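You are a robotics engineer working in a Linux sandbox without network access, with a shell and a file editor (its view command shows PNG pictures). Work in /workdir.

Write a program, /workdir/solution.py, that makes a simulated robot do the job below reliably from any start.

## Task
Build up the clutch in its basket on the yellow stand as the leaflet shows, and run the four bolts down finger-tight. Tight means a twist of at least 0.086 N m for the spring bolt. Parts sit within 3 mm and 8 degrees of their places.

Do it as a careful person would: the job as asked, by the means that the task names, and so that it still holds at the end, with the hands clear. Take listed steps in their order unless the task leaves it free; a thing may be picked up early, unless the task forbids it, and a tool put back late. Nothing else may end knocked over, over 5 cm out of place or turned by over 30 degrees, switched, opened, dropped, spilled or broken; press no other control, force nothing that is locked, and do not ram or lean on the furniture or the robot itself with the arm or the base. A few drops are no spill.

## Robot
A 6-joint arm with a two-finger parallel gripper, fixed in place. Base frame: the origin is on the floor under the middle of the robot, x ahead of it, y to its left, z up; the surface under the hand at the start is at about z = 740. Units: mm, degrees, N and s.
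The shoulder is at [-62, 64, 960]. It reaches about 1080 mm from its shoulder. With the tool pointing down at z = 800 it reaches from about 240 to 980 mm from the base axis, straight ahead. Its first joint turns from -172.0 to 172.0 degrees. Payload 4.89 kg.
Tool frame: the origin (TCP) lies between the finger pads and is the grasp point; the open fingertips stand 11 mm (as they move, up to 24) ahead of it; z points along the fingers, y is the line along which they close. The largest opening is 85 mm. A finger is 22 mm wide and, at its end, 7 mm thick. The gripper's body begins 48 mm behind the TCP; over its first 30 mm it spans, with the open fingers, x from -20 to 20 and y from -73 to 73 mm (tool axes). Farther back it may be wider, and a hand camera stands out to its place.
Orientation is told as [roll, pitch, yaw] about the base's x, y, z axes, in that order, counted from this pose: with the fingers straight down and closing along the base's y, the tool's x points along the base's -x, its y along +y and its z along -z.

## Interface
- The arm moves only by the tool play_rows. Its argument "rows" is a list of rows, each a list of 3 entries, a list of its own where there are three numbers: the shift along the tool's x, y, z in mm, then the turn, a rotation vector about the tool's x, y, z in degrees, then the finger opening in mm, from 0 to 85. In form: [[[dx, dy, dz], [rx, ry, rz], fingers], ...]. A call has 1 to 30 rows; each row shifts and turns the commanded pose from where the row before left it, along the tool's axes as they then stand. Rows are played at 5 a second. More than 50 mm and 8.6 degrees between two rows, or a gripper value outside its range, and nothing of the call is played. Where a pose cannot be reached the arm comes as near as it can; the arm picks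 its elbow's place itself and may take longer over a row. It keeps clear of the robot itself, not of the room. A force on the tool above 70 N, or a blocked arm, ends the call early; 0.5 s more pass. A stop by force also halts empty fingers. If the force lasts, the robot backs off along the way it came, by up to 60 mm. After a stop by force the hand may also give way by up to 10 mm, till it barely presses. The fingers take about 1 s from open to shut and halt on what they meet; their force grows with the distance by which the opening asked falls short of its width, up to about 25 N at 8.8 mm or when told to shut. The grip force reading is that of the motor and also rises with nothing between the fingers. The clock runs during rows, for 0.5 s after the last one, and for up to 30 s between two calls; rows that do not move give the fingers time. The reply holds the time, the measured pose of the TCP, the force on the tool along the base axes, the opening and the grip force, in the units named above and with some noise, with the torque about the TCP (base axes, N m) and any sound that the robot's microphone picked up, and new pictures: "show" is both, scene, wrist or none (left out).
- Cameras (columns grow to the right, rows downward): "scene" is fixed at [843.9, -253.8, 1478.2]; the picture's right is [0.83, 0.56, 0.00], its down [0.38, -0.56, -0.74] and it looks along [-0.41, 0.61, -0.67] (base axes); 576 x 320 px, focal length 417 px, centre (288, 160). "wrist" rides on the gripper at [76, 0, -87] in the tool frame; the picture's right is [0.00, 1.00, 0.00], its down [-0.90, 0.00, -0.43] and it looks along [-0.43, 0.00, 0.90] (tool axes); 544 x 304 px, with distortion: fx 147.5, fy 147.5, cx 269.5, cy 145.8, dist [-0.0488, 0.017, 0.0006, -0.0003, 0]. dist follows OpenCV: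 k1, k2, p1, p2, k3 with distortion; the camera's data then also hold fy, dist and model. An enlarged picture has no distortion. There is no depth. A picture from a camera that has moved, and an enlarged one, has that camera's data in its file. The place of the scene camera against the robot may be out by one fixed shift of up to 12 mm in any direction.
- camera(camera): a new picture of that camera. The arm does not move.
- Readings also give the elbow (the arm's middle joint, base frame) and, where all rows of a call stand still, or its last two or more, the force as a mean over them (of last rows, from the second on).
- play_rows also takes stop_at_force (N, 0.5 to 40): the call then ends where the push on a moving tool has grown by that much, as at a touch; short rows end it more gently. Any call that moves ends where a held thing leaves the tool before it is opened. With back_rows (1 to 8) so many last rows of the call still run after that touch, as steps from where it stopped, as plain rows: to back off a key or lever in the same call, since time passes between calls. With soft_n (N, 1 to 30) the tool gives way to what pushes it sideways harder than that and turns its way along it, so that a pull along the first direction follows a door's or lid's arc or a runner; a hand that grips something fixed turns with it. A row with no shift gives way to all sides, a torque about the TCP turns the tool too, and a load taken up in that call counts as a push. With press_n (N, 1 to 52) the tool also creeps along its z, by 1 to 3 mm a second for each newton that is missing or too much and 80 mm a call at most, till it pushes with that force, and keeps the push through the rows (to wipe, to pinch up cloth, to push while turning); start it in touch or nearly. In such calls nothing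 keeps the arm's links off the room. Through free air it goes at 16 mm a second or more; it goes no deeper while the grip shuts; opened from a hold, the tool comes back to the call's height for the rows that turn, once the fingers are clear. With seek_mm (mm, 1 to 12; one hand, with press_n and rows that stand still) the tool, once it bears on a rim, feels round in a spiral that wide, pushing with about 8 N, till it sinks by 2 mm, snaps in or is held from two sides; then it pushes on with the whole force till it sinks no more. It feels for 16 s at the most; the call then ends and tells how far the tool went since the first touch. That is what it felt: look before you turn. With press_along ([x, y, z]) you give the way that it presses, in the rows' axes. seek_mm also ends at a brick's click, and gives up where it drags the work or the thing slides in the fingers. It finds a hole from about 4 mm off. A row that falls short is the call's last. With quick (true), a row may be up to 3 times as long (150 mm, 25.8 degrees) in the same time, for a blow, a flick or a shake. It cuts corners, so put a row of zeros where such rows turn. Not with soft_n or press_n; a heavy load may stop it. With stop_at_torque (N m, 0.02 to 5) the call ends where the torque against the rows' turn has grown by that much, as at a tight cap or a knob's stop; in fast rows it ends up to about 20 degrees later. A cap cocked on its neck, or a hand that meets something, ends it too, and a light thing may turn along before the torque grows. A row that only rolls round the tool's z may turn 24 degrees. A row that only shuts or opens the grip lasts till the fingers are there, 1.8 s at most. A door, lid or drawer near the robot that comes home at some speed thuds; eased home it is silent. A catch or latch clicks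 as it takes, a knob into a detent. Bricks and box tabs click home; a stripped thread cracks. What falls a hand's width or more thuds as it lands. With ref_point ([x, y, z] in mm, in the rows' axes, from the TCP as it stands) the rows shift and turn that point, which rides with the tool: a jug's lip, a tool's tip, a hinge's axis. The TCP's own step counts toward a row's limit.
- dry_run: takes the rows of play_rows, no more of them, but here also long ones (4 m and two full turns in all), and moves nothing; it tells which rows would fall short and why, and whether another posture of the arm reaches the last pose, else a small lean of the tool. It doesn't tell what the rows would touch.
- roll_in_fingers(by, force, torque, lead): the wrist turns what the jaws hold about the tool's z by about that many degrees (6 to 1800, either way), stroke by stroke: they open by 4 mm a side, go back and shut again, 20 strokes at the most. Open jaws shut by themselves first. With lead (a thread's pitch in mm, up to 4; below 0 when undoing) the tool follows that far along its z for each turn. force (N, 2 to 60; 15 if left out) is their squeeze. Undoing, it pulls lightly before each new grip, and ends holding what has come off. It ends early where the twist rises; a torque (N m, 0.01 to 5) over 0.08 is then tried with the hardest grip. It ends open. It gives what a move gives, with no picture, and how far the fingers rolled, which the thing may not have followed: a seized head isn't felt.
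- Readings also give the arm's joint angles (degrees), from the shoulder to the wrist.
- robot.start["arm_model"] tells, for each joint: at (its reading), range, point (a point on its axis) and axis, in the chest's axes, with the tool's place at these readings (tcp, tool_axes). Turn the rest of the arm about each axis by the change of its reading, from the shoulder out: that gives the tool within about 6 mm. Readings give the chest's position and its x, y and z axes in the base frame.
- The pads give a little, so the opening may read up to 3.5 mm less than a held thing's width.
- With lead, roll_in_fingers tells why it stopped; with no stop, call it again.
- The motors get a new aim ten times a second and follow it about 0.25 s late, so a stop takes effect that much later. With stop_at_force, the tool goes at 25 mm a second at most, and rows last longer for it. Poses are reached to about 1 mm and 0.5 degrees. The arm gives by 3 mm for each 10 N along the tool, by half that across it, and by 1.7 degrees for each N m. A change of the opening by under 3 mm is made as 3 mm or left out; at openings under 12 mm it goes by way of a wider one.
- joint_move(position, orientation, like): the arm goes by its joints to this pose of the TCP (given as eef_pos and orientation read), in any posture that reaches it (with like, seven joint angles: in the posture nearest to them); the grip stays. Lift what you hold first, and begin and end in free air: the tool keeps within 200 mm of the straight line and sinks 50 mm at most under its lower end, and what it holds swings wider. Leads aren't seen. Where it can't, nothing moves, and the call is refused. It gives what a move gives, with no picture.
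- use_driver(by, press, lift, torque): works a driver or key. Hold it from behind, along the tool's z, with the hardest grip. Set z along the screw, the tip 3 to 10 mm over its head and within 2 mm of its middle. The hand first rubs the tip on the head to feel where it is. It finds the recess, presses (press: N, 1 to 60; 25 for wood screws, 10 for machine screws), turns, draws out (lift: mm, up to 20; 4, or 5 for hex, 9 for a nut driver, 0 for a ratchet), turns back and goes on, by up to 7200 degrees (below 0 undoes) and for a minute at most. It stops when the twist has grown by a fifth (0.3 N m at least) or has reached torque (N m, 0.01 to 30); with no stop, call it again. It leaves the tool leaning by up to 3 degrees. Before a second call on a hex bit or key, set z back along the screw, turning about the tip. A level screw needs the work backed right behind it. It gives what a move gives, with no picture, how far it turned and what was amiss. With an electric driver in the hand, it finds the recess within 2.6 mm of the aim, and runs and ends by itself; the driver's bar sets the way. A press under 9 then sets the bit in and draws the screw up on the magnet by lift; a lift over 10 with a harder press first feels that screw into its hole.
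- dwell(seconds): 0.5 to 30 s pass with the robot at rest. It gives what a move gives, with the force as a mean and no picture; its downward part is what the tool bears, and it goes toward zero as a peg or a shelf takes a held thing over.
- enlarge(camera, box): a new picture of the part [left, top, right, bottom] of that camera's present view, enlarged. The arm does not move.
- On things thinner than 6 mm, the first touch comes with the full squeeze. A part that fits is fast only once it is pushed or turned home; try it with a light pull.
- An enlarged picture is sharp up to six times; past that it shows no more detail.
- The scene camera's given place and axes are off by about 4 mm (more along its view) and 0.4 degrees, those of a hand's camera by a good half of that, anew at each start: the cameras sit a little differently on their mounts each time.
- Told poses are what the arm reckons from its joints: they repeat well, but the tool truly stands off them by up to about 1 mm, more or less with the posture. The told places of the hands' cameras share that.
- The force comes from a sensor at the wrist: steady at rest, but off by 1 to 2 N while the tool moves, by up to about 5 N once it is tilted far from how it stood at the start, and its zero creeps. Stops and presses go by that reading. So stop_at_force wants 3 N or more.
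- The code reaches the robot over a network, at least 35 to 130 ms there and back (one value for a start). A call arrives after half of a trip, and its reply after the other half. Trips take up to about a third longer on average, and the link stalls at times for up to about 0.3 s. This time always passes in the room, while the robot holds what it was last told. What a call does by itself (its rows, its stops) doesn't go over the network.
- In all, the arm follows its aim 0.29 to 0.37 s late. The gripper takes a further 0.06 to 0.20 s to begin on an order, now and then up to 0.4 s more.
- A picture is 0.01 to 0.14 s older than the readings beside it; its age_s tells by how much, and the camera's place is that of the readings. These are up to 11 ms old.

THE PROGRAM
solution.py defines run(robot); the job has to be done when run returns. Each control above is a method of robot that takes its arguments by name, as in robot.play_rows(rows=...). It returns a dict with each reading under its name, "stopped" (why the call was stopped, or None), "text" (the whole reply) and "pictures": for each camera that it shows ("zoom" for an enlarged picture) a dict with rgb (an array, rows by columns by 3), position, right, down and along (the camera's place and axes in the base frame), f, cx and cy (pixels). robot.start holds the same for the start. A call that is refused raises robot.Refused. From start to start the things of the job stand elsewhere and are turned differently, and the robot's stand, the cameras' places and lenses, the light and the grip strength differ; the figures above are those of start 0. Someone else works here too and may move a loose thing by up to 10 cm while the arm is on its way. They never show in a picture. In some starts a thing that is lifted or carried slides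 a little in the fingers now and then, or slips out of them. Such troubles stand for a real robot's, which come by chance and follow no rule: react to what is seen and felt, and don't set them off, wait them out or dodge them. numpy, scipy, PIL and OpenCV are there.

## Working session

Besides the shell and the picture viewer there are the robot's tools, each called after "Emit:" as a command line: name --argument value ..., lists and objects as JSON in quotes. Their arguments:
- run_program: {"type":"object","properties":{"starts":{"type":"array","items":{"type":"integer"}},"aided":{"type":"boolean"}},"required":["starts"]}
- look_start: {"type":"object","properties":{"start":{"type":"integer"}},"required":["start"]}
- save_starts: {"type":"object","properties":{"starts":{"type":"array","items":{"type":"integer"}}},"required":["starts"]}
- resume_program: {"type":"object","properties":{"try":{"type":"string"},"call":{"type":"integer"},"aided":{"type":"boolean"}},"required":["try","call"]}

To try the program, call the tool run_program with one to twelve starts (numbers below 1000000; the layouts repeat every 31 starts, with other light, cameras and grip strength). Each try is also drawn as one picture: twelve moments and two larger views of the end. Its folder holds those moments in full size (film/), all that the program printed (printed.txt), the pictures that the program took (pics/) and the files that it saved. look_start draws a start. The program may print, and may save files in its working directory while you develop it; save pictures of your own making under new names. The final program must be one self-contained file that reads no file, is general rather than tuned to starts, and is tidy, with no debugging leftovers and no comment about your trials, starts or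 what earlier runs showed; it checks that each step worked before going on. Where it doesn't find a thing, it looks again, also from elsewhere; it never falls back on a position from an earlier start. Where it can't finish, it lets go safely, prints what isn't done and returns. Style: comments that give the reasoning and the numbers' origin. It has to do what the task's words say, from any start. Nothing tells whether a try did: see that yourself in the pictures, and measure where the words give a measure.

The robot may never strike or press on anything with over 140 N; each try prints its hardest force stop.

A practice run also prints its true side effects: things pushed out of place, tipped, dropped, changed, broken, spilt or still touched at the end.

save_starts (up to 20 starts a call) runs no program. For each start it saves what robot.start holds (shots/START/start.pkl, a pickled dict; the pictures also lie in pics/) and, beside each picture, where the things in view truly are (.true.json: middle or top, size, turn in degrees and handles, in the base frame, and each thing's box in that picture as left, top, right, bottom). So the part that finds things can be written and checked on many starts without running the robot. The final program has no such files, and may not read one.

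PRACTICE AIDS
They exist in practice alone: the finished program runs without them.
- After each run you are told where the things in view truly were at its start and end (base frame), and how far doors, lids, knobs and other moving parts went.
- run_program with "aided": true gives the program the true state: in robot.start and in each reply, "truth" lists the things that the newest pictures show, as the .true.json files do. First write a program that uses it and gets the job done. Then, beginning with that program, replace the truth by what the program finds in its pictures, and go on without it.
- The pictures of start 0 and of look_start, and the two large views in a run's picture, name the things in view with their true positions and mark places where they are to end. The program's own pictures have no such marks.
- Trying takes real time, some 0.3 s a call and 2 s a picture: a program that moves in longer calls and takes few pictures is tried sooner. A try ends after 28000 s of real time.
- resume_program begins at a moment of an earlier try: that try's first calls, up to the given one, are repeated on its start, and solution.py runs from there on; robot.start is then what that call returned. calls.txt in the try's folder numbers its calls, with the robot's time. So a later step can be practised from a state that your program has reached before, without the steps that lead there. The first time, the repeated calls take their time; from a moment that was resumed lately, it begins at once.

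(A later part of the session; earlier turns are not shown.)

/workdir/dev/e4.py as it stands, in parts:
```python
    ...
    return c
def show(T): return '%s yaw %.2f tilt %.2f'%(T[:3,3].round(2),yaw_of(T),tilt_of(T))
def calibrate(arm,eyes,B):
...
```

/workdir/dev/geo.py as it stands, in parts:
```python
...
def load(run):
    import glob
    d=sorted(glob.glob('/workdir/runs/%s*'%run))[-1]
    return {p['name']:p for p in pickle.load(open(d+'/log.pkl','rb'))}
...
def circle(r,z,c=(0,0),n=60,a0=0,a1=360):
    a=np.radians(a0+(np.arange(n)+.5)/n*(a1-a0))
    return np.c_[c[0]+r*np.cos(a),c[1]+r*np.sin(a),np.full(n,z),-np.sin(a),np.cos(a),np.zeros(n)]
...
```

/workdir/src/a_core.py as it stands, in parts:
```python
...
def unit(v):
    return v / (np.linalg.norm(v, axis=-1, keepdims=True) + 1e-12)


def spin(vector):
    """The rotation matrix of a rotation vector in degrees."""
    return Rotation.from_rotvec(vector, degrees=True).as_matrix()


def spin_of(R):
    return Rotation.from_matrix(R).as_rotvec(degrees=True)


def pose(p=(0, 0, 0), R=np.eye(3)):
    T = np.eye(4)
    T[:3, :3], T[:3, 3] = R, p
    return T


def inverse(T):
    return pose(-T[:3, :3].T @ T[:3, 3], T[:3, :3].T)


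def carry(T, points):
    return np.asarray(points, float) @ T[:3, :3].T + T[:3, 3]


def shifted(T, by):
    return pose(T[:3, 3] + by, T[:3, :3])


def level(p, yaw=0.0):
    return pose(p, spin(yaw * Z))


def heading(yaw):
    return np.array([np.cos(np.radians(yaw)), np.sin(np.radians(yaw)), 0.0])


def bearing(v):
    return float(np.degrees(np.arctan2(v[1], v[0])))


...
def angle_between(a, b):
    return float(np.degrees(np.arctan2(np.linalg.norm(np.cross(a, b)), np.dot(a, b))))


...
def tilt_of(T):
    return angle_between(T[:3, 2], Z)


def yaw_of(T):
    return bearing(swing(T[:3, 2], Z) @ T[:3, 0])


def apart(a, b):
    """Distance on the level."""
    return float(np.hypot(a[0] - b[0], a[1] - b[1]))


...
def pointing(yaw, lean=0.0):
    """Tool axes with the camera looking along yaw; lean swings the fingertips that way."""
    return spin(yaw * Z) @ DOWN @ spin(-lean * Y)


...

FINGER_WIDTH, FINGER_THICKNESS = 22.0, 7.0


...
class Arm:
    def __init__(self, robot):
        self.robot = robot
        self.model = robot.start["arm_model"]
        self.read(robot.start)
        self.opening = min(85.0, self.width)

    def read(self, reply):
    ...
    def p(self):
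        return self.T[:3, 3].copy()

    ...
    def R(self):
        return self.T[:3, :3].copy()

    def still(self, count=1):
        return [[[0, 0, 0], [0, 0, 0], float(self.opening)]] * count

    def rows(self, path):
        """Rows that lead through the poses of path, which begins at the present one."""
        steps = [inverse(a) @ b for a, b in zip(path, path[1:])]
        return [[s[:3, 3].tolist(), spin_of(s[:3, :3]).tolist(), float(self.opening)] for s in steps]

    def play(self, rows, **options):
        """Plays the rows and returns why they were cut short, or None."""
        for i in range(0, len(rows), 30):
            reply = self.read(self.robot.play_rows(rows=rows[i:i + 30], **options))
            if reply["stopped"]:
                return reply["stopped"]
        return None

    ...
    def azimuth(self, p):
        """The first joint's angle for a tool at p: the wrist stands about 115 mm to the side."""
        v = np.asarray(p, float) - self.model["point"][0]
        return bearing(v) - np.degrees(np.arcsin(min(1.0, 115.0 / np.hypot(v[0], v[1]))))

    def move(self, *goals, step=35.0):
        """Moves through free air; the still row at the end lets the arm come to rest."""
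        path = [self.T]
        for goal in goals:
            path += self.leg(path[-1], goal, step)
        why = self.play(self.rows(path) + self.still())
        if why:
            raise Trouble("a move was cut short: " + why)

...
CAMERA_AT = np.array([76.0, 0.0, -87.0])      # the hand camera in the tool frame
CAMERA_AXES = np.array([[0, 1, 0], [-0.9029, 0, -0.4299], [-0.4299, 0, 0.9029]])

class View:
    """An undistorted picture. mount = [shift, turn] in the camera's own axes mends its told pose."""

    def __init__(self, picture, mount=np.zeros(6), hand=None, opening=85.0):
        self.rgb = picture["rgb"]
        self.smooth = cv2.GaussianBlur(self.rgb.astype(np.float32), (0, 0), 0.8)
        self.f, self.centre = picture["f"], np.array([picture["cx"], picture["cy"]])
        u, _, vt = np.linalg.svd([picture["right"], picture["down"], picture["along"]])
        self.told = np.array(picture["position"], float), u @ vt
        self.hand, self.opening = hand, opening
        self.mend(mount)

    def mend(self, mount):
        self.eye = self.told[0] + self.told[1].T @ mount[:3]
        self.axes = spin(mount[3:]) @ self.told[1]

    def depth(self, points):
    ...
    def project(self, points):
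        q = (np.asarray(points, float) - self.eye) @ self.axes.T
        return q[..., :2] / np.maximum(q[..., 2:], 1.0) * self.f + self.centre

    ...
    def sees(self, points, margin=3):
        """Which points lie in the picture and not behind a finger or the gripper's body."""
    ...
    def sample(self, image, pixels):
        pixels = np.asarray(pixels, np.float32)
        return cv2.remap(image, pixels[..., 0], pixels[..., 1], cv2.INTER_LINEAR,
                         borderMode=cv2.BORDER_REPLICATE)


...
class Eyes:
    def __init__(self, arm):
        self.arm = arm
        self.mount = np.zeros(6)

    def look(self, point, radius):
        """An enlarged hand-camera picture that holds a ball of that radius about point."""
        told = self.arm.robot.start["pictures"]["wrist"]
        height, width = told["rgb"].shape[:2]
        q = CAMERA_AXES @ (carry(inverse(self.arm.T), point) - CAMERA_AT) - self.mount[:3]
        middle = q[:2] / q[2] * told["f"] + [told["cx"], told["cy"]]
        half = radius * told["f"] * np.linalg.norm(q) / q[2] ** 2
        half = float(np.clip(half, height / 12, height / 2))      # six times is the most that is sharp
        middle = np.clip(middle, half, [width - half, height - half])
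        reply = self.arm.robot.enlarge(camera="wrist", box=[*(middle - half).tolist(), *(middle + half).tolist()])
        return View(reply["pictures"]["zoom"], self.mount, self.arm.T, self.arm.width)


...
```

View /tmp/a.png

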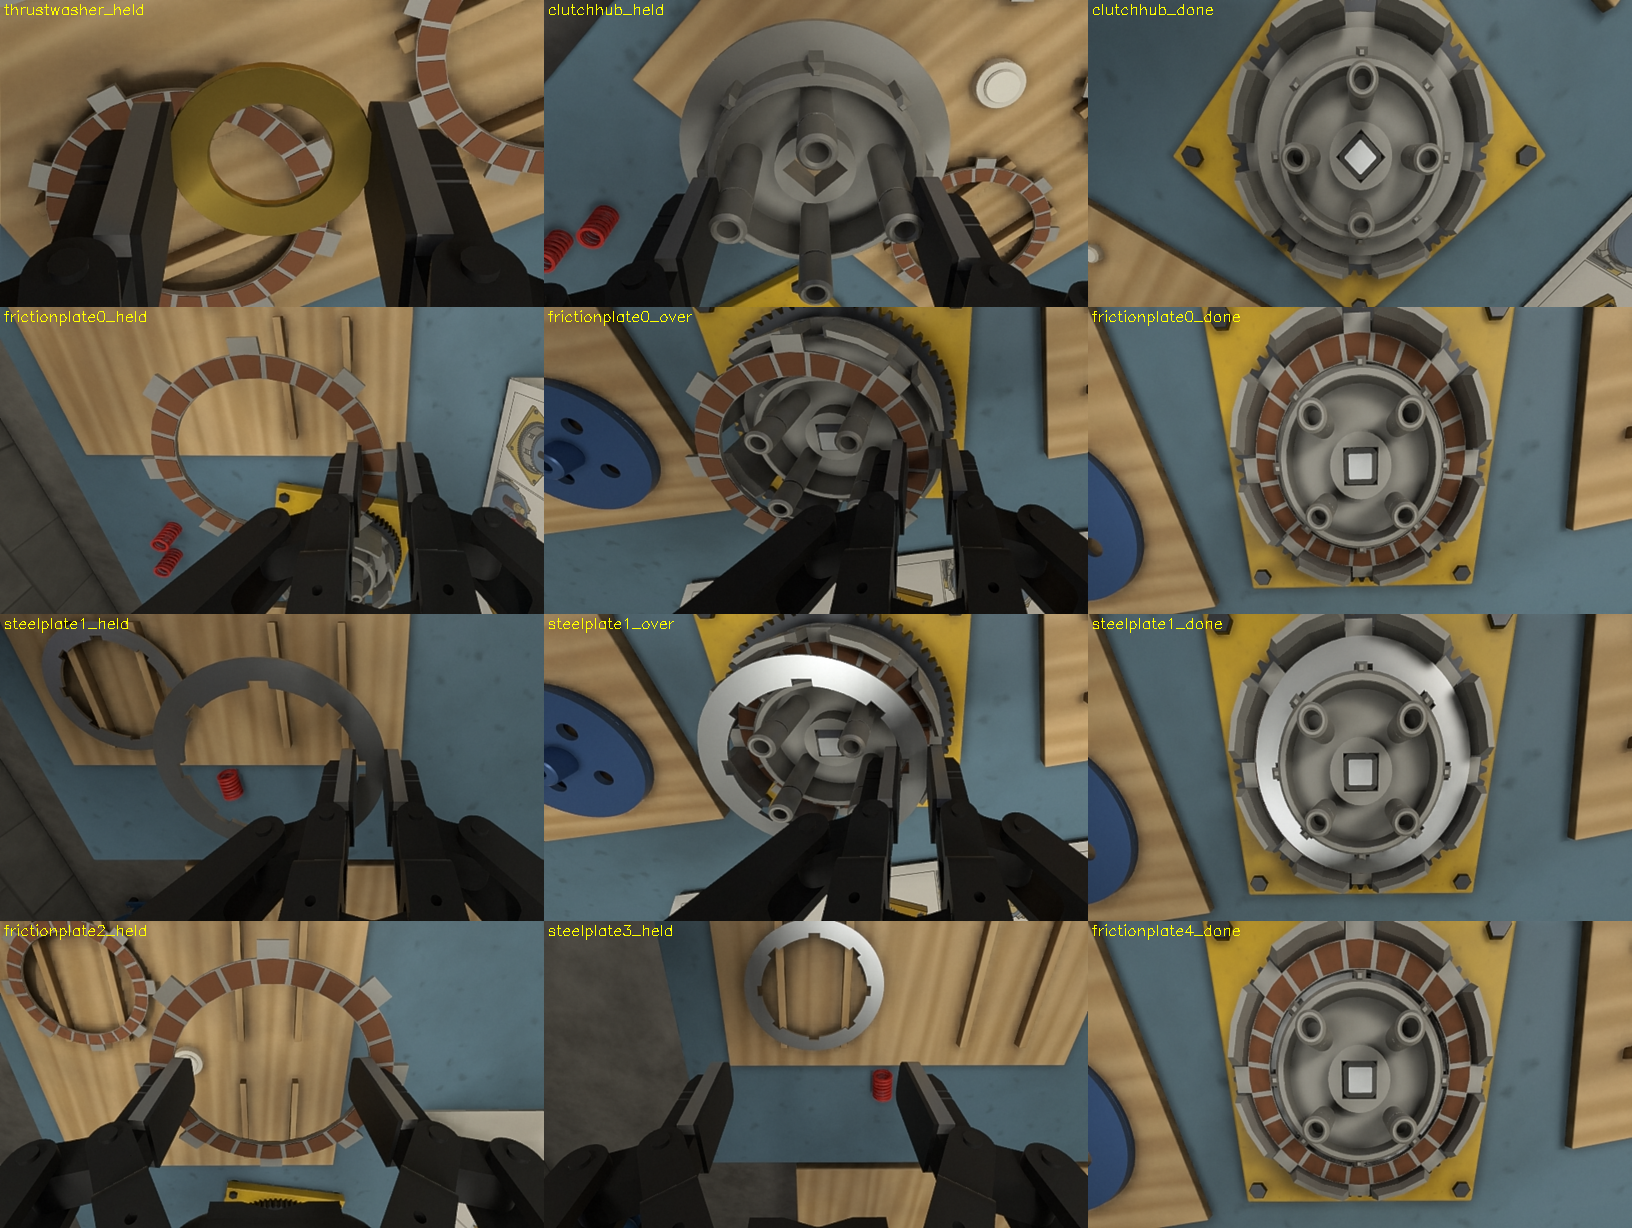

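```bash
cd /workdir/dev; cat > ld.py <<'EOF'
import glob,pickle,os
exec(''.join(open(f).read() for f in sorted(glob.glob('/workdir/src/*.py'))))
np.set_printoptions(suppress=True,precision=2,linewidth=160)
def rundir(run): return sorted(glob.glob('/workdir/runs/%s*'%run))[-1]
def show(T): return '%s yaw %.2f tilt %.2f'%(T[:3,3].round(2),yaw_of(T),tilt_of(T))
def draw(v,E,s=1,col=(0,255,0),im=None):
    if im is None: im=cv2.resize(v.rgb[:,:,::-1],None,fx=s,fy=s,interpolation=cv2.INTER_CUBIC)
    if len(E):
        for (u,w),ok in zip(v.project(E[:,:3]),v.sees(E[:,:3])):
            if abs(u)<5e3 and abs(w)<5e3: cv2.circle(im,(int((u+.5)*s),int((w+.5)*s)),1 if s>1 else 0,col if ok else (255,0,255),-1)
    return im
def grid(ims,cols,path='/tmp/a.png'):
    H=max(i.shape[0] for i in ims); W=max(i.shape[1] for i in ims); rows=(len(ims)+cols-1)//cols
    o=np.zeros((rows*H,cols*W,3),np.uint8)
    for k,i in enumerate(ims): o[k//cols*H:k//cols*H+i.shape[0],k%cols*W:k%cols*W+i.shape[1]]=i if i.ndim==3 else i[...,None]
    cv2.imwrite(path,o)
def label(im,t): cv2.putText(im,str(t),(3,14),0,0.5,(0,255,255),1); return im
EOF
cat > m5.py <<'EOF'
from ld import *
import json
L=[]
for n,d in pickle.load(open(rundir('007')+'/log.pkl','rb')):
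    v=View.__new__(View); v.__dict__=d; L.append((n,v))
for n,v in L[:14]:
    print(n.ljust(24),carry(inverse(v.hand),v.told[0]),spin_of((v.told[1]@v.hand[:3,:3]).T@CAMERA_AXES))
ims=[]
for s in range(12):
    d=pickle.load(open(f'../shots/{s}/start.pkl','rb')); v=View(d['pictures']['scene'])
    T=json.load(open(f'../shots/{s}/pics/000_scene.true.json'))['things']; b=T[0]['centre']; yaw=[t for t in T if t['name']=='steel plate'][0]['yaw']
    gx,gy=np.meshgrid(np.arange(-600,700,3.),np.arange(450,-400,-3.))
    P=carry(level([b[0],b[1],741],yaw),np.stack([gx,gy,gx*0],-1))
    im=v.sample(v.rgb,v.project(P))[:,:,::-1].copy(); o=carry(inverse(level([b[0],b[1],741],yaw)),[60,0,741])
    cv2.circle(im,(int((o[0]+600)/3),int((450-o[1])/3)),5,(0,0,255),-1); ims.append(label(im,'%d %s'%(s,o[:2].round())))
grid(ims,4)
EOF
python3 m5.py
```

```text
thrust washer_see        [ 75.55  -1.11 -87.56] [-0.02  0.03  0.06]
thrust washer_held       [ 75.65  -0.98 -87.37] [-0.04  0.01 -0.03]
thrust washer_over       [ 75.87  -0.84 -87.45] [-0.07  0.01  0.01]
thrust washer_done       [ 75.83  -1.15 -87.14] [-0.07  0.01  0.01]
clutch hub_see           [ 75.51  -0.69 -87.33] [-0.04 -0.03  0.03]
clutch hub_held          [ 75.32  -1.04 -87.33] [-0.01 -0.02  0.05]
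clutch hub_over          [ 75.27  -0.69 -87.37] [-0.02  0.04  0.06]
clutch hub_done          [ 75.24  -0.95 -87.64] [-0.04 -0.03  0.06]
friction plate#0_see     [ 75.38  -1.07 -87.66] [-0.09  0.    0.06]
friction plate#0_held    [ 74.92  -0.72 -87.33] [-0.01  0.08  0.04]
friction plate#0_over    [ 75.98  -0.83 -87.35] [-0.11 -0.   -0.02]
friction plate#0_done    [ 76.43  -1.13 -87.32] [-0.01 -0.1   0.01]
steel plate#1_see        [ 75.4   -0.79 -87.2 ] [0.01 0.03 0.06]
steel plate#1_held       [ 74.81  -0.67 -87.38] [-0.07 -0.   -0.01]
```

View /tmp/a.png

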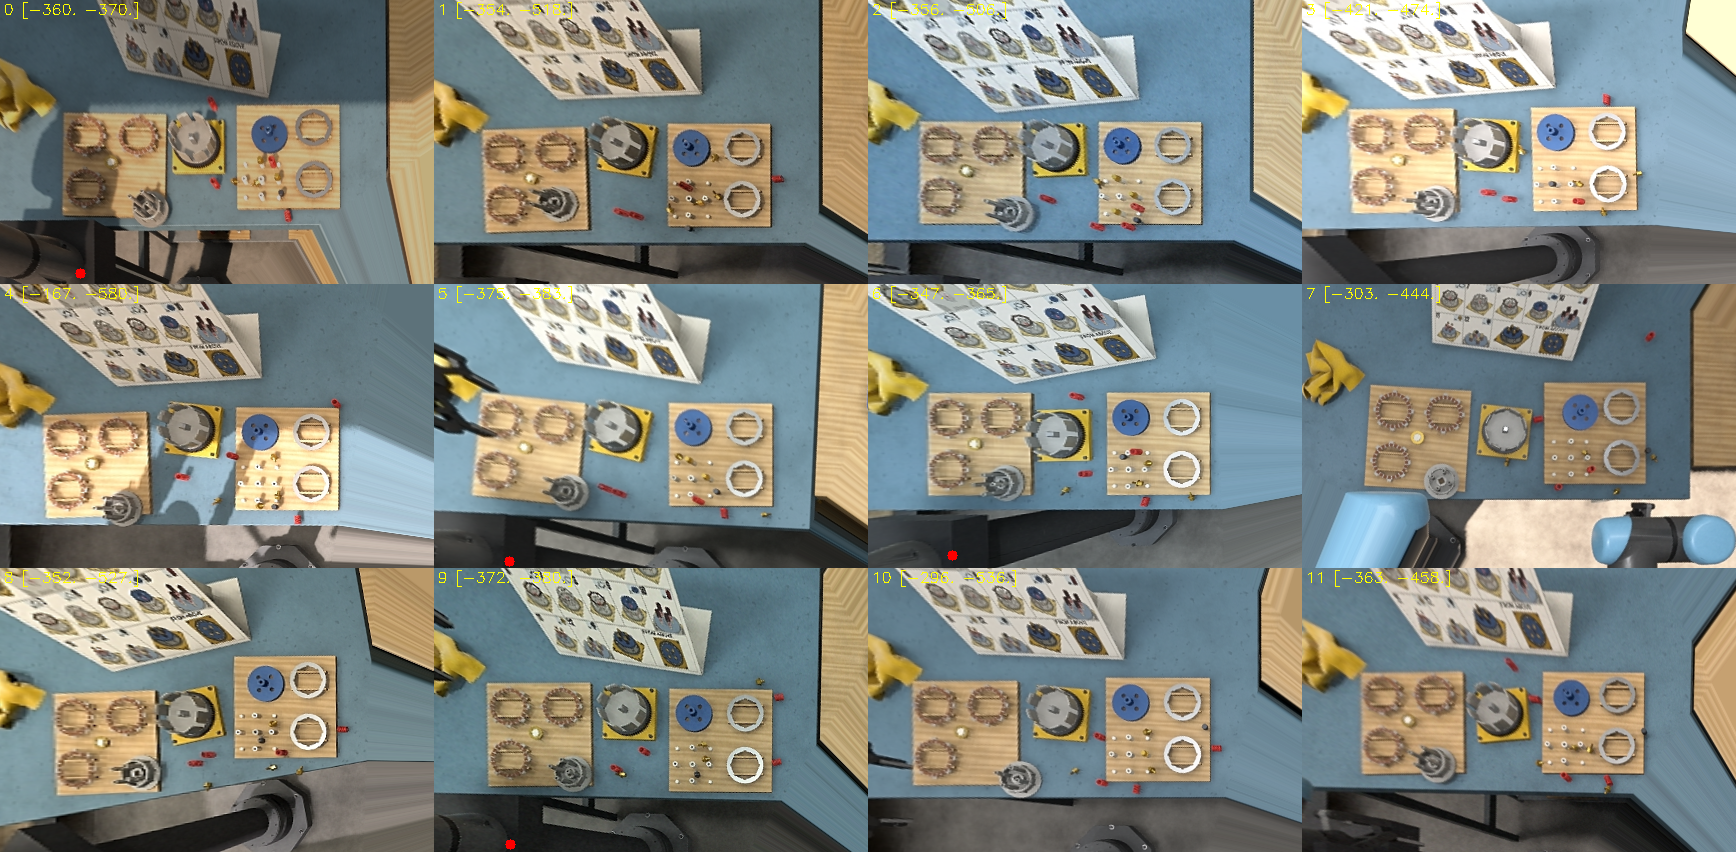

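```bash
cd /workdir; python3 - <<'EOF'
import re
s=open('src/a_core.py').read()
s=s.replace('''        self.model = robot.start["arm_model"]
''','''        self.shoulder = np.add(robot.start["chest position"], robot.start["arm_model"]["point"][0])
''')
s=s.replace('''        """The first joint's angle for a tool at p: the wrist stands about 115 mm to the side."""
        v = np.asarray(p, float) - self.model["point"][0]
        return bearing(v) - np.degrees(np.arcsin(min(1.0, 115.0 / np.hypot(v[0], v[1]))))
''','''        """The first joint's angle for a wrist over p."""
        v = np.asarray(p, float) - self.shoulder
        return bearing(v) - np.degrees(np.arcsin(min(1.0, WRIST_ASIDE / np.hypot(v[0], v[1]))))

    def wrist(self, T):
        """Points along the wrist's housings with the tool at T; None where the arm can't do it."""
        centre = T[:3, 3] - TOOL_LENGTH * T[:3, 2]
        azimuth = self.azimuth(centre)
        side = heading(azimuth + 90)
        out = unit(np.cross(T[:3, 2], side))
        knuckle = centre - WRIST_LENGTH * out
        forearm = knuckle - WRIST_ASIDE * side
        if (np.linalg.norm(forearm - self.shoulder) > ARM_LENGTH - 12        # keep the elbow bent
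                or min(apart(centre, self.shoulder), apart(T[:3, 3], self.shoulder)) < 205
                or angle_between(-out, T[:3, 0]) > 150):                     # the last joint has +-175
            return None
        return np.array([centre, (centre + knuckle) / 2, knuckle, (knuckle + forearm) / 2, forearm])
''')
s=s.replace('''FINGER_WIDTH, FINGER_THICKNESS = 22.0, 7.0
''','''# Lengths between the joints, read off arm_model.
TOOL_LENGTH, WRIST_LENGTH, WRIST_ASIDE, ARM_LENGTH = 242.0, 100.0, 133.5, 817.0
''')
s=s.replace("why = self.play(self.rows(path) + self.still())","why = self.play(self.rows(path) + self.still(2))")
s=s.replace("the still row at the end lets","the still rows at the end let")
s=s.replace('''        self.mount = np.zeros(6)

''','''        self.mount = np.zeros(6)
        self.told = arm.robot.start["pictures"]["wrist"]
        # The arm may still creep after a move's reply, so a picture's own camera pose says
        # best where the hand was. The start, where all is at rest, ties the two together.
        self.hand_from_camera = inverse(camera_pose(self.told)) @ arm.T

''')
s=s.replace('''        told = self.arm.robot.start["pictures"]["wrist"]
''','''        told = self.told
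''')
s=s.replace('''        return View(reply["pictures"]["zoom"], self.mount, self.arm.T, self.arm.width)''','''        picture = reply["pictures"]["zoom"]
        self.arm.T = camera_pose(picture) @ self.hand_from_camera
        return View(picture, self.mount, self.arm.T, self.arm.width)''')
s=s.replace('''        u, _, vt = np.linalg.svd([picture["right"], picture["down"], picture["along"]])
        self.told = np.array(picture["position"], float), u @ vt
''','''        self.told = camera_pose(picture)
''')
s=s.replace('''        self.eye = self.told[0] + self.told[1].T @ mount[:3]
        self.axes = spin(mount[3:]) @ self.told[1]
''','''        self.eye = carry(self.told, mount[:3])
        self.axes = spin(mount[3:]) @ self.told[:3, :3].T
''')
s=s.replace('''class View:
''','''def camera_pose(picture):
    u, _, vt = np.linalg.svd(np.array([picture["right"], picture["down"], picture["along"]]).T)
    return pose(picture["position"], u @ vt)


class View:
''')
open('src/a_core.py','w').write(s)
EOF
cat > dev/e5.py <<'EOF'

import pickle
def run(robot):
    arm=Arm(robot); eyes=Eyes(arm); log=[]; known={}
    enl=robot.enlarge
    class Spy:
        def __getattr__(s,k): return getattr(robot,k)
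        def enlarge(s,**k):
            r=enl(**k); s.pic=r['pictures']['zoom']; note(r); return r
    def note(r):
        t=r.get('truth',[]); t=t['things'] if isinstance(t,dict) else t
        spy.truth=t
        for x in t:
            for k in list(known):
                if k[0]==x['name'] and apart(k[1],x['centre'])<3: del known[k]
            known[(x['name'],tuple(x['centre']))]=x
    spy=Spy(); arm.robot=spy; note(robot.start)
    def shot(name,p,r,t=None):
        v=eyes.look(p,r); log.append(dict(name=name,pic=spy.pic,hand=v.hand,opening=v.opening,truth=spy.truth,t=t)); return v
    b=[t for t in known.values() if t['name']=='clutch basket'][0]
    yaw=[t for t in known.values() if t['name']=='steel plate'][0]['yaw']
    B=level([b['centre'][0],b['centre'][1],740],b['yaw']); F=level(B[:3,3],yaw)
    arm.move(pose(B[:3,3]+220*Z,pointing(arm.azimuth(B[:3,3]))))
    def eye_at(eye,R):
        T=pose(eye-R@CAMERA_AT,R)
        for k in range(40):
            if arm.wrist(T) is not None: break
            d=unit((T[:3,3]-arm.shoulder)*[1,1,0]); T=shifted(T,10*d*(1 if apart(T[:3,3],arm.shoulder)<400 else -1))
        arm.move(T)
    for i,x in enumerate((-400,-170,60,290)):
        eye_at(carry(F,[x,-30,300]),pointing(yaw)); shot('survey%d'%i,carry(F,[x+5,-30,0]),125)
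    az=arm.azimuth(B[:3,3]); top=B[:3,3]+46*Z
    for i,(dy,lean,h,back) in enumerate(((0,0,190,0),(-100,0,160,0),(100,0,160,0),(50,22,160,110),(-40,-18,160,20))):
        eye_at(top+h*Z-back*heading(az+dy),pointing(az+dy,lean if i!=3 else 20)); shot('cal%d'%i,top-25*Z,85)
    todo=sorted(known.values(),key=lambda t:carry(inverse(F),t['centre'])[0]); n=0
    for t in todo:
        c=np.array(t['centre']); az=arm.azimuth(c); n+=1
        if t['name'] in('clutch spring','spring bolt','lifter pin'):
            for s in (-1,1):
                eye_at(c*[1,1,0]+947*Z-45*heading(az)+55*s*heading(az+90),pointing(az)); shot('%s%d_%d'%(t['name'].split()[1],n,s>0),c,36,t)
        elif t['name'] in('clutch hub','thrust washer','pressure plate'):
            eye_at(c*[1,1,0]+947*Z,pointing(az)); shot(t['name'].split()[0]+str(n),c,75 if 'wash' not in t['name'] else 36,t)
    pickle.dump(dict(log=log,start=robot.start,known=list(known.values())),open('log.pkl','wb'))
    print(len(known),'things',len(log),'pictures')
EOF
cat src/a_core.py src/b_parts.py dev/e5.py > solution.py
```

```text
(no output)
```

Emit:
run_program --starts '[3,4,8,9,10,13]' --aided true

```text
start 3: the program ran to its end; ended at 84 s after 54 calls; force stops 0; side effects: none; picture: runs/008_start3/film.png
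truly, at the start (base frame, mm): clutch basket middle [23.0, 633.0, 766.0], turned 42.0 degrees; thrust washer middle [-129.0, 423.0, 758.0], turned 45.0 degrees; clutch hub middle [30.0, 405.0, 772.0], turned -14.0 degrees; friction plate middle [-129.0, 317.0, 758.0], turned 45.0 degrees; steel plate middle [348.0, 793.0, 758.0], turned 45.0 degrees; friction plate middle [-235.0, 423.0, 758.0], turned 45.0 degrees; steel plate middle [242.0, 899.0, 758.0], turned 45.0 degrees; friction plate middle [-129.0, 529.0, 758.0], turned 45.0 degrees; pressure plate middle [136.0, 793.0, 760.0], turned 45.0 degrees; lifter pin middle [242.0, 687.0, 762.0], turned 45.0 degrees; clutch spring middle [170.0, 963.0, 748.0], turned 41.0 degrees; clutch spring middle [115.0, 532.0, 752.0], turned 91.0 degrees; clutch spring middle [171.0, 561.0, 752.0], turned -66.0 degrees; clutch spring middle [324.0, 700.0, 761.0], turned 0.0 degrees; spring bolt middle [284.0, 734.0, 759.0], turned -47.0 degrees; spring bolt middle [383.0, 870.0, 750.0], turned -62.0 degrees
truly, at the end (base frame, mm): clutch basket middle [23.0, 633.0, 766.0], turned 42.0 degrees; steel plate middle [348.0, 793.0, 758.0], turned 45.0 degrees; steel plate middle [242.0, 899.0, 758.0], turned 45.0 degrees; pressure plate middle [136.0, 793.0, 760.0], turned 45.0 degrees; lifter pin middle [242.0, 687.0, 762.0], turned 45.0 degrees; clutch spring middle [170.0, 963.0, 748.0], turned 41.0 degrees; clutch spring middle [115.0, 532.0, 752.0], turned 91.0 degrees; clutch spring middle [171.0, 561.0, 752.0], turned -66.0 degrees; clutch spring middle [324.0, 700.0, 761.0], turned 0.0 degrees; spring bolt middle [284.0, 734.0, 759.0], turned -47.0 degrees; spring bolt middle [383.0, 870.0, 750.0], turned -62.0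 degrees; spring bolt middle [388.0, 724.0, 751.0], turned -47.0 degrees; parts board middle [242.0, 793.0, 752.0], turned 45.0 degrees
16 things 26 pictures

start 4: the program ran to its end; ended at 88 s after 54 calls; force stops 0; side effects: none; picture: runs/008_start4/film.png
truly, at the start (base frame, mm): clutch basket middle [588.0, 292.0, 766.0], turned -51.0 degrees; thrust washer middle [316.0, 419.0, 758.0], turned -43.0 degrees; clutch hub middle [286.0, 269.0, 772.0], turned -178.0 degrees; friction plate middle [210.0, 415.0, 758.0], turned -43.0 degrees; steel plate middle [723.0, -65.0, 758.0], turned -45.0 degrees; friction plate middle [312.0, 525.0, 758.0], turned -43.0 degrees; steel plate middle [829.0, 41.0, 758.0], turned -45.0 degrees; friction plate middle [422.0, 424.0, 758.0], turned -43.0 degrees; pressure plate middle [723.0, 147.0, 760.0], turned -45.0 degrees; lifter pin middle [605.0, -42.0, 760.0], turned 109.0 degrees; clutch spring middle [937.0, 53.0, 752.0], turned -149.0 degrees; clutch spring middle [471.0, 214.0, 752.0], turned 9.0 degrees; clutch spring middle [620.0, 149.0, 761.0], turned -142.0 degrees; clutch spring middle [619.0, -108.0, 748.0], turned -40.0 degrees; spring bolt middle [633.0, -21.0, 759.0], turned -107.0 degrees; spring bolt middle [700.0, 62.0, 759.0], turned 12.0 degrees
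truly, at the end (base frame, mm): clutch basket middle [588.0, 292.0, 766.0], turned -51.0 degrees; clutch hub middle [286.0, 269.0, 772.0], turned -178.0 degrees; steel plate middle [723.0, -65.0, 758.0], turned -45.0 degrees; friction plate middle [312.0, 525.0, 758.0], turned -43.0 degrees; steel plate middle [829.0, 41.0, 758.0], turned -45.0 degrees; friction plate middle [422.0, 424.0, 758.0], turned -43.0 degrees; pressure plate middle [723.0, 147.0, 760.0], turned -45.0 degrees; lifter pin middle [605.0, -42.0, 760.0], turned 109.0 degrees; clutch spring middle [937.0, 53.0, 752.0], turned -149.0 degrees; clutch spring middle [471.0, 214.0, 752.0], turned 9.0 degrees; clutch spring middle [620.0, 149.0, 761.0], turned -142.0 degrees; clutch spring middle [619.0, -108.0, 748.0], turned -40.0 degrees; spring bolt middle [633.0, -21.0, 759.0], turned -107.0 degrees; spring bolt middle [700.0, 62.0, 759.0], turned 12.0 degrees; spring bolt middle [488.0, 96.0, 750.0], turned 127.0 degrees; spring bolt middle [576.0, -8.0, 759.0], turned 83.0 degrees
16 things 26 pictures

start 8: the program ran to its end; ended at 86 s after 54 calls; force stops 0; side effects: none; picture: runs/008_start8/film.png
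truly, at the start (base frame, mm): clutch basket middle [46.0, 633.0, 766.0], turned 46.0 degrees; thrust washer middle [-123.0, 417.0, 758.0], turned 37.0 degrees; clutch hub middle [21.0, 409.0, 772.0], turned -43.0 degrees; friction plate middle [-138.0, 312.0, 758.0], turned 37.0 degrees; steel plate middle [356.0, 789.0, 758.0], turned 35.0 degrees; friction plate middle [-228.0, 432.0, 758.0], turned 37.0 degrees; steel plate middle [269.0, 911.0, 758.0], turned 35.0 degrees; friction plate middle [-108.0, 522.0, 758.0], turned 37.0 degrees; pressure plate middle [171.0, 832.0, 760.0], turned 38.0 degrees; lifter pin middle [254.0, 693.0, 756.0], turned -56.0 degrees; clutch spring middle [429.0, 850.0, 748.0], turned -56.0 degrees; clutch spring middle [150.0, 564.0, 752.0], turned 80.0 degrees; clutch spring middle [133.0, 522.0, 752.0], turned 107.0 degrees; clutch spring middle [328.0, 696.0, 761.0], turned 68.0 degrees; spring bolt middle [259.0, 752.0, 759.0], turned 180.0 degrees; spring bolt middle [321.0, 636.0, 750.0], turned 170.0 degrees
truly, at the end (base frame, mm): clutch basket middle [46.0, 633.0, 766.0], turned 46.0 degrees; friction plate middle [-138.0, 312.0, 758.0], turned 37.0 degrees; steel plate middle [356.0, 789.0, 758.0], turned 35.0 degrees; steel plate middle [269.0, 911.0, 758.0], turned 35.0 degrees; pressure plate middle [171.0, 832.0, 760.0], turned 38.0 degrees; lifter pin middle [254.0, 693.0, 756.0], turned -56.0 degrees; clutch spring middle [429.0, 850.0, 748.0], turned -56.0 degrees; clutch spring middle [150.0, 564.0, 752.0], turned 80.0 degrees; clutch spring middle [133.0, 522.0, 752.0], turned 107.0 degrees; clutch spring middle [328.0, 696.0, 761.0], turned 68.0 degrees; spring bolt middle [259.0, 752.0, 759.0],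 turned 180.0 degrees; spring bolt middle [321.0, 636.0, 750.0], turned 170.0 degrees; spring bolt middle [395.0, 679.0, 748.0], turned 100.0 degrees; parts board middle [251.0, 807.0, 752.0], turned 35.0 degrees
16 things 26 pictures

start 9: the program ran to its end; ended at 85 s after 54 calls; force stops 0; side effects: none; picture: runs/008_start9/film.png
truly, at the start (base frame, mm): clutch basket middle [425.0, 386.0, 766.0], turned 0.0 degrees; thrust washer middle [163.0, 320.0, 758.0], turned 2.0 degrees; clutch hub middle [268.0, 206.0, 772.0], turned 120.0 degrees; friction plate middle [90.0, 243.0, 758.0], turned 2.0 degrees; steel plate middle [767.0, 240.0, 758.0], turned 1.0 degrees; friction plate middle [86.0, 392.0, 758.0], turned 2.0 degrees; steel plate middle [765.0, 390.0, 758.0], turned 1.0 degrees; friction plate middle [236.0, 397.0, 758.0], turned 2.0 degrees; pressure plate middle [615.0, 388.0, 760.0], turned 1.0 degrees; lifter pin middle [627.0, 215.0, 756.0], turned 35.0 degrees; clutch spring middle [856.0, 255.0, 748.0], turned -76.0 degrees; clutch spring middle [472.0, 276.0, 752.0], turned 166.0 degrees; clutch spring middle [392.0, 224.0, 752.0], turned 157.0 degrees; clutch spring middle [859.0, 445.0, 748.0], turned -87.0 degrees; spring bolt middle [642.0, 296.0, 759.0], turned -43.0 degrees; spring bolt middle [804.0, 490.0, 748.0], turned 126.0 degrees
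truly, at the end (base frame, mm): clutch basket middle [425.0, 386.0, 766.0], turned 0.0 degrees; thrust washer middle [163.0, 320.0, 758.0], turned 2.0 degrees; clutch hub middle [268.0, 206.0, 772.0], turned 120.0 degrees; friction plate middle [90.0, 243.0, 758.0], turned 2.0 degrees; steel plate middle [767.0, 240.0, 758.0], turned 1.0 degrees; steel plate middle [765.0, 390.0, 758.0], turned 1.0 degrees; friction plate middle [236.0, 397.0, 758.0], turned 2.0 degrees; pressure plate middle [615.0, 388.0, 760.0], turned 1.0 degrees; lifter pin middle [627.0, 215.0, 756.0], turned 35.0 degrees; clutch spring middle [856.0, 255.0, 748.0], turned -76.0 degrees; clutch spring middle [472.0, 276.0, 752.0], turned 166.0 degrees; clutch spring middle [392.0, 224.0, 752.0], turned 157.0 degrees; clutch spring middle [859.0, 445.0, 748.0], turned -87.0 degrees; spring bolt middle [642.0, 296.0, 759.0], turned -43.0 degrees; spring bolt middle [804.0, 490.0, 748.0], turned 126.0 degrees; spring bolt middle [401.0, 208.0, 750.0], turned 123.0 degrees
16 things 26 pictures

start 10: the program ran to its end; ended at 87 s after 54 calls; force stops 0; side effects: none; picture: runs/008_start10/film.png
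truly, at the start (base frame, mm): clutch basket middle [356.0, 536.0, 766.0], turned -5.0 degrees; thrust washer middle [78.0, 480.0, 758.0], turned 0.0 degrees; clutch hub middle [242.0, 345.0, 771.0], turned -157.0 degrees; friction plate middle [3.0, 404.0, 758.0], turned 0.0 degrees; steel plate middle [707.0, 415.0, 758.0], turned 0.0 degrees; friction plate middle [3.0, 554.0, 758.0], turned 0.0 degrees; steel plate middle [707.0, 565.0, 758.0], turned 0.0 degrees; friction plate middle [153.0, 555.0, 758.0], turned 0.0 degrees; pressure plate middle [557.0, 565.0, 760.0], turned 0.0 degrees; lifter pin middle [774.0, 491.0, 760.0], turned 161.0 degrees; clutch spring middle [570.0, 318.0, 748.0], turned 80.0 degrees; clutch spring middle [467.0, 468.0, 752.0], turned 84.0 degrees; clutch spring middle [473.0, 336.0, 752.0], turned -114.0 degrees; clutch spring middle [802.0, 436.0, 748.0], turned -91.0 degrees; spring bolt middle [605.0, 415.0, 764.0], turned 0.0 degrees; spring bolt middle [609.0, 480.0, 759.0], turned -170.0 degrees
truly, at the end (base frame, mm): clutch basket middle [356.0, 536.0, 766.0], turned -5.0 degrees; thrust washer middle [78.0, 480.0, 758.0], turned 0.0 degrees; friction plate middle [3.0, 404.0, 758.0], turned 0.0 degrees; steel plate middle [707.0, 415.0, 758.0], turned 0.0 degrees; friction plate middle [3.0, 554.0, 758.0], turned 0.0 degrees; steel plate middle [707.0, 565.0, 758.0], turned 0.0 degrees; friction plate middle [153.0, 555.0, 758.0], turned 0.0 degrees; pressure plate middle [557.0, 565.0, 760.0], turned 0.0 degrees; lifter pin middle [774.0, 491.0, 760.0], turned 161.0 degrees; clutch spring middle [570.0, 318.0, 748.0], turned 80.0 degrees; clutch spring middle [473.0, 336.0, 752.0], turned -114.0 degrees;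 clutch spring middle [802.0, 436.0, 748.0], turned -91.0 degrees; parts board middle [632.0, 490.0, 752.0], turned 0.0 degrees; peg middle [1160.0, 485.0, 745.0], turned -15.0 degrees
16 things 26 pictures

start 13: the program ran to its end; ended at 84 s after 54 calls; force stops 0; side effects: none; picture: runs/008_start13/film.png
truly, at the start (base frame, mm): clutch basket middle [-10.0, 678.0, 766.0], turned 40.0 degrees; thrust washer middle [-129.0, 423.0, 758.0], turned 45.0 degrees; clutch hub middle [15.0, 446.0, 772.0], turned 42.0 degrees; friction plate middle [-129.0, 317.0, 758.0], turned 45.0 degrees; steel plate middle [354.0, 790.0, 758.0], turned 41.0 degrees; friction plate middle [-235.0, 423.0, 758.0], turned 45.0 degrees; steel plate middle [257.0, 904.0, 758.0], turned 41.0 degrees; friction plate middle [-129.0, 529.0, 758.0], turned 45.0 degrees; pressure plate middle [143.0, 806.0, 760.0], turned 41.0 degrees; lifter pin middle [306.0, 849.0, 760.0], turned -31.0 degrees; clutch spring middle [288.0, 672.0, 757.0], turned 147.0 degrees; clutch spring middle [150.0, 468.0, 752.0], turned 19.0 degrees; clutch spring middle [181.0, 710.0, 761.0], turned -33.0 degrees; clutch spring middle [308.0, 687.0, 761.0], turned 41.0 degrees; spring bolt middle [277.0, 724.0, 764.0], turned 41.0 degrees; spring bolt middle [222.0, 740.0, 759.0], turned 154.0 degrees
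truly, at the end (base frame, mm): clutch basket middle [-10.0, 678.0, 766.0], turned 40.0 degrees; clutch hub middle [15.0, 446.0, 772.0], turned 42.0 degrees; friction plate middle [-129.0, 317.0, 758.0], turned 45.0 degrees; steel plate middle [354.0, 790.0, 758.0], turned 41.0 degrees; steel plate middle [257.0, 904.0, 758.0], turned 41.0 degrees; friction plate middle [-129.0, 529.0, 758.0], turned 45.0 degrees; pressure plate middle [143.0, 806.0, 760.0], turned 41.0 degrees; lifter pin middle [306.0, 849.0, 760.0], turned -31.0 degrees; clutch spring middle [288.0, 672.0, 757.0], turned 147.0 degrees; clutch spring middle [150.0, 468.0, 752.0], turned 19.0 degrees; clutch spring middle [181.0, 710.0, 761.0], turned -33.0 degrees; clutch spring middle [308.0, 687.0, 761.0], turned 41.0 degrees; spring bolt middle [277.0, 724.0, 764.0], turned 41.0 degrees; spring bolt middle [222.0, 740.0, 759.0], turned 154.0 degrees; spring bolt middle [168.0, 588.0, 750.0], turned 144.0 degrees; spring bolt middle [379.0, 684.0, 750.0], turned -45.0 degrees
16 things 26 pictures
```

```bash
cd /workdir; ls runs; tail -qn2 runs/0{08,09,10,11,12,13}*/printed.txt
```

```text
002_start1
003_start0
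004_start0
005_start0
006_start0
007_start1
008_start10
008_start13
008_start3
008_start4
008_start8
008_start9
16 things 26 pictures
16 things 26 pictures
16 things 26 pictures
16 things 26 pictures
16 things 26 pictures
16 things 26 picturestail: cannot open 'runs/009*/printed.txt' for reading: No such file or directory
tail: cannot open 'runs/010*/printed.txt' for reading: No such file or directory
tail: cannot open 'runs/011*/printed.txt' for reading: No such file or directory
tail: cannot open 'runs/012*/printed.txt' for reading: No such file or directory
tail: cannot open 'runs/013*/printed.txt' for reading: No such file or directory
```

```bash
cd /workdir/dev; cat >> ld.py <<'EOF'
def data(name):
    return pickle.load(open('/workdir/runs/%s/log.pkl'%name,'rb'))
def view_of(e,mount=np.zeros(6)): return View(e['pic'],mount,e['hand'],e['opening'])
SETS=['008_start%d'%s for s in (3,4,8,9,10,13)]
EOF
cat > m6.py <<'EOF'
from ld import *
a=[];b=[]
for n in SETS:
    D=data(n)
    a+=[label(cv2.resize(e['pic']['rgb'][:,:,::-1],None,fx=.75,fy=.75,interpolation=cv2.INTER_AREA),n[4:]) for e in D['log'] if e['name'].startswith('survey')]
    for k in ('spring','bolt','pin'):
        b+=[e['pic']['rgb'][60:246,179:365,::-1] for e in D['log'] if e['name'].startswith(k) and (e['name'][-1]=='0' or k=='pin')]
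grid(a[4:20],4); grid(b,8,'/tmp/b.png')
EOF
python3 m6.py
```

```text
(no output)
```

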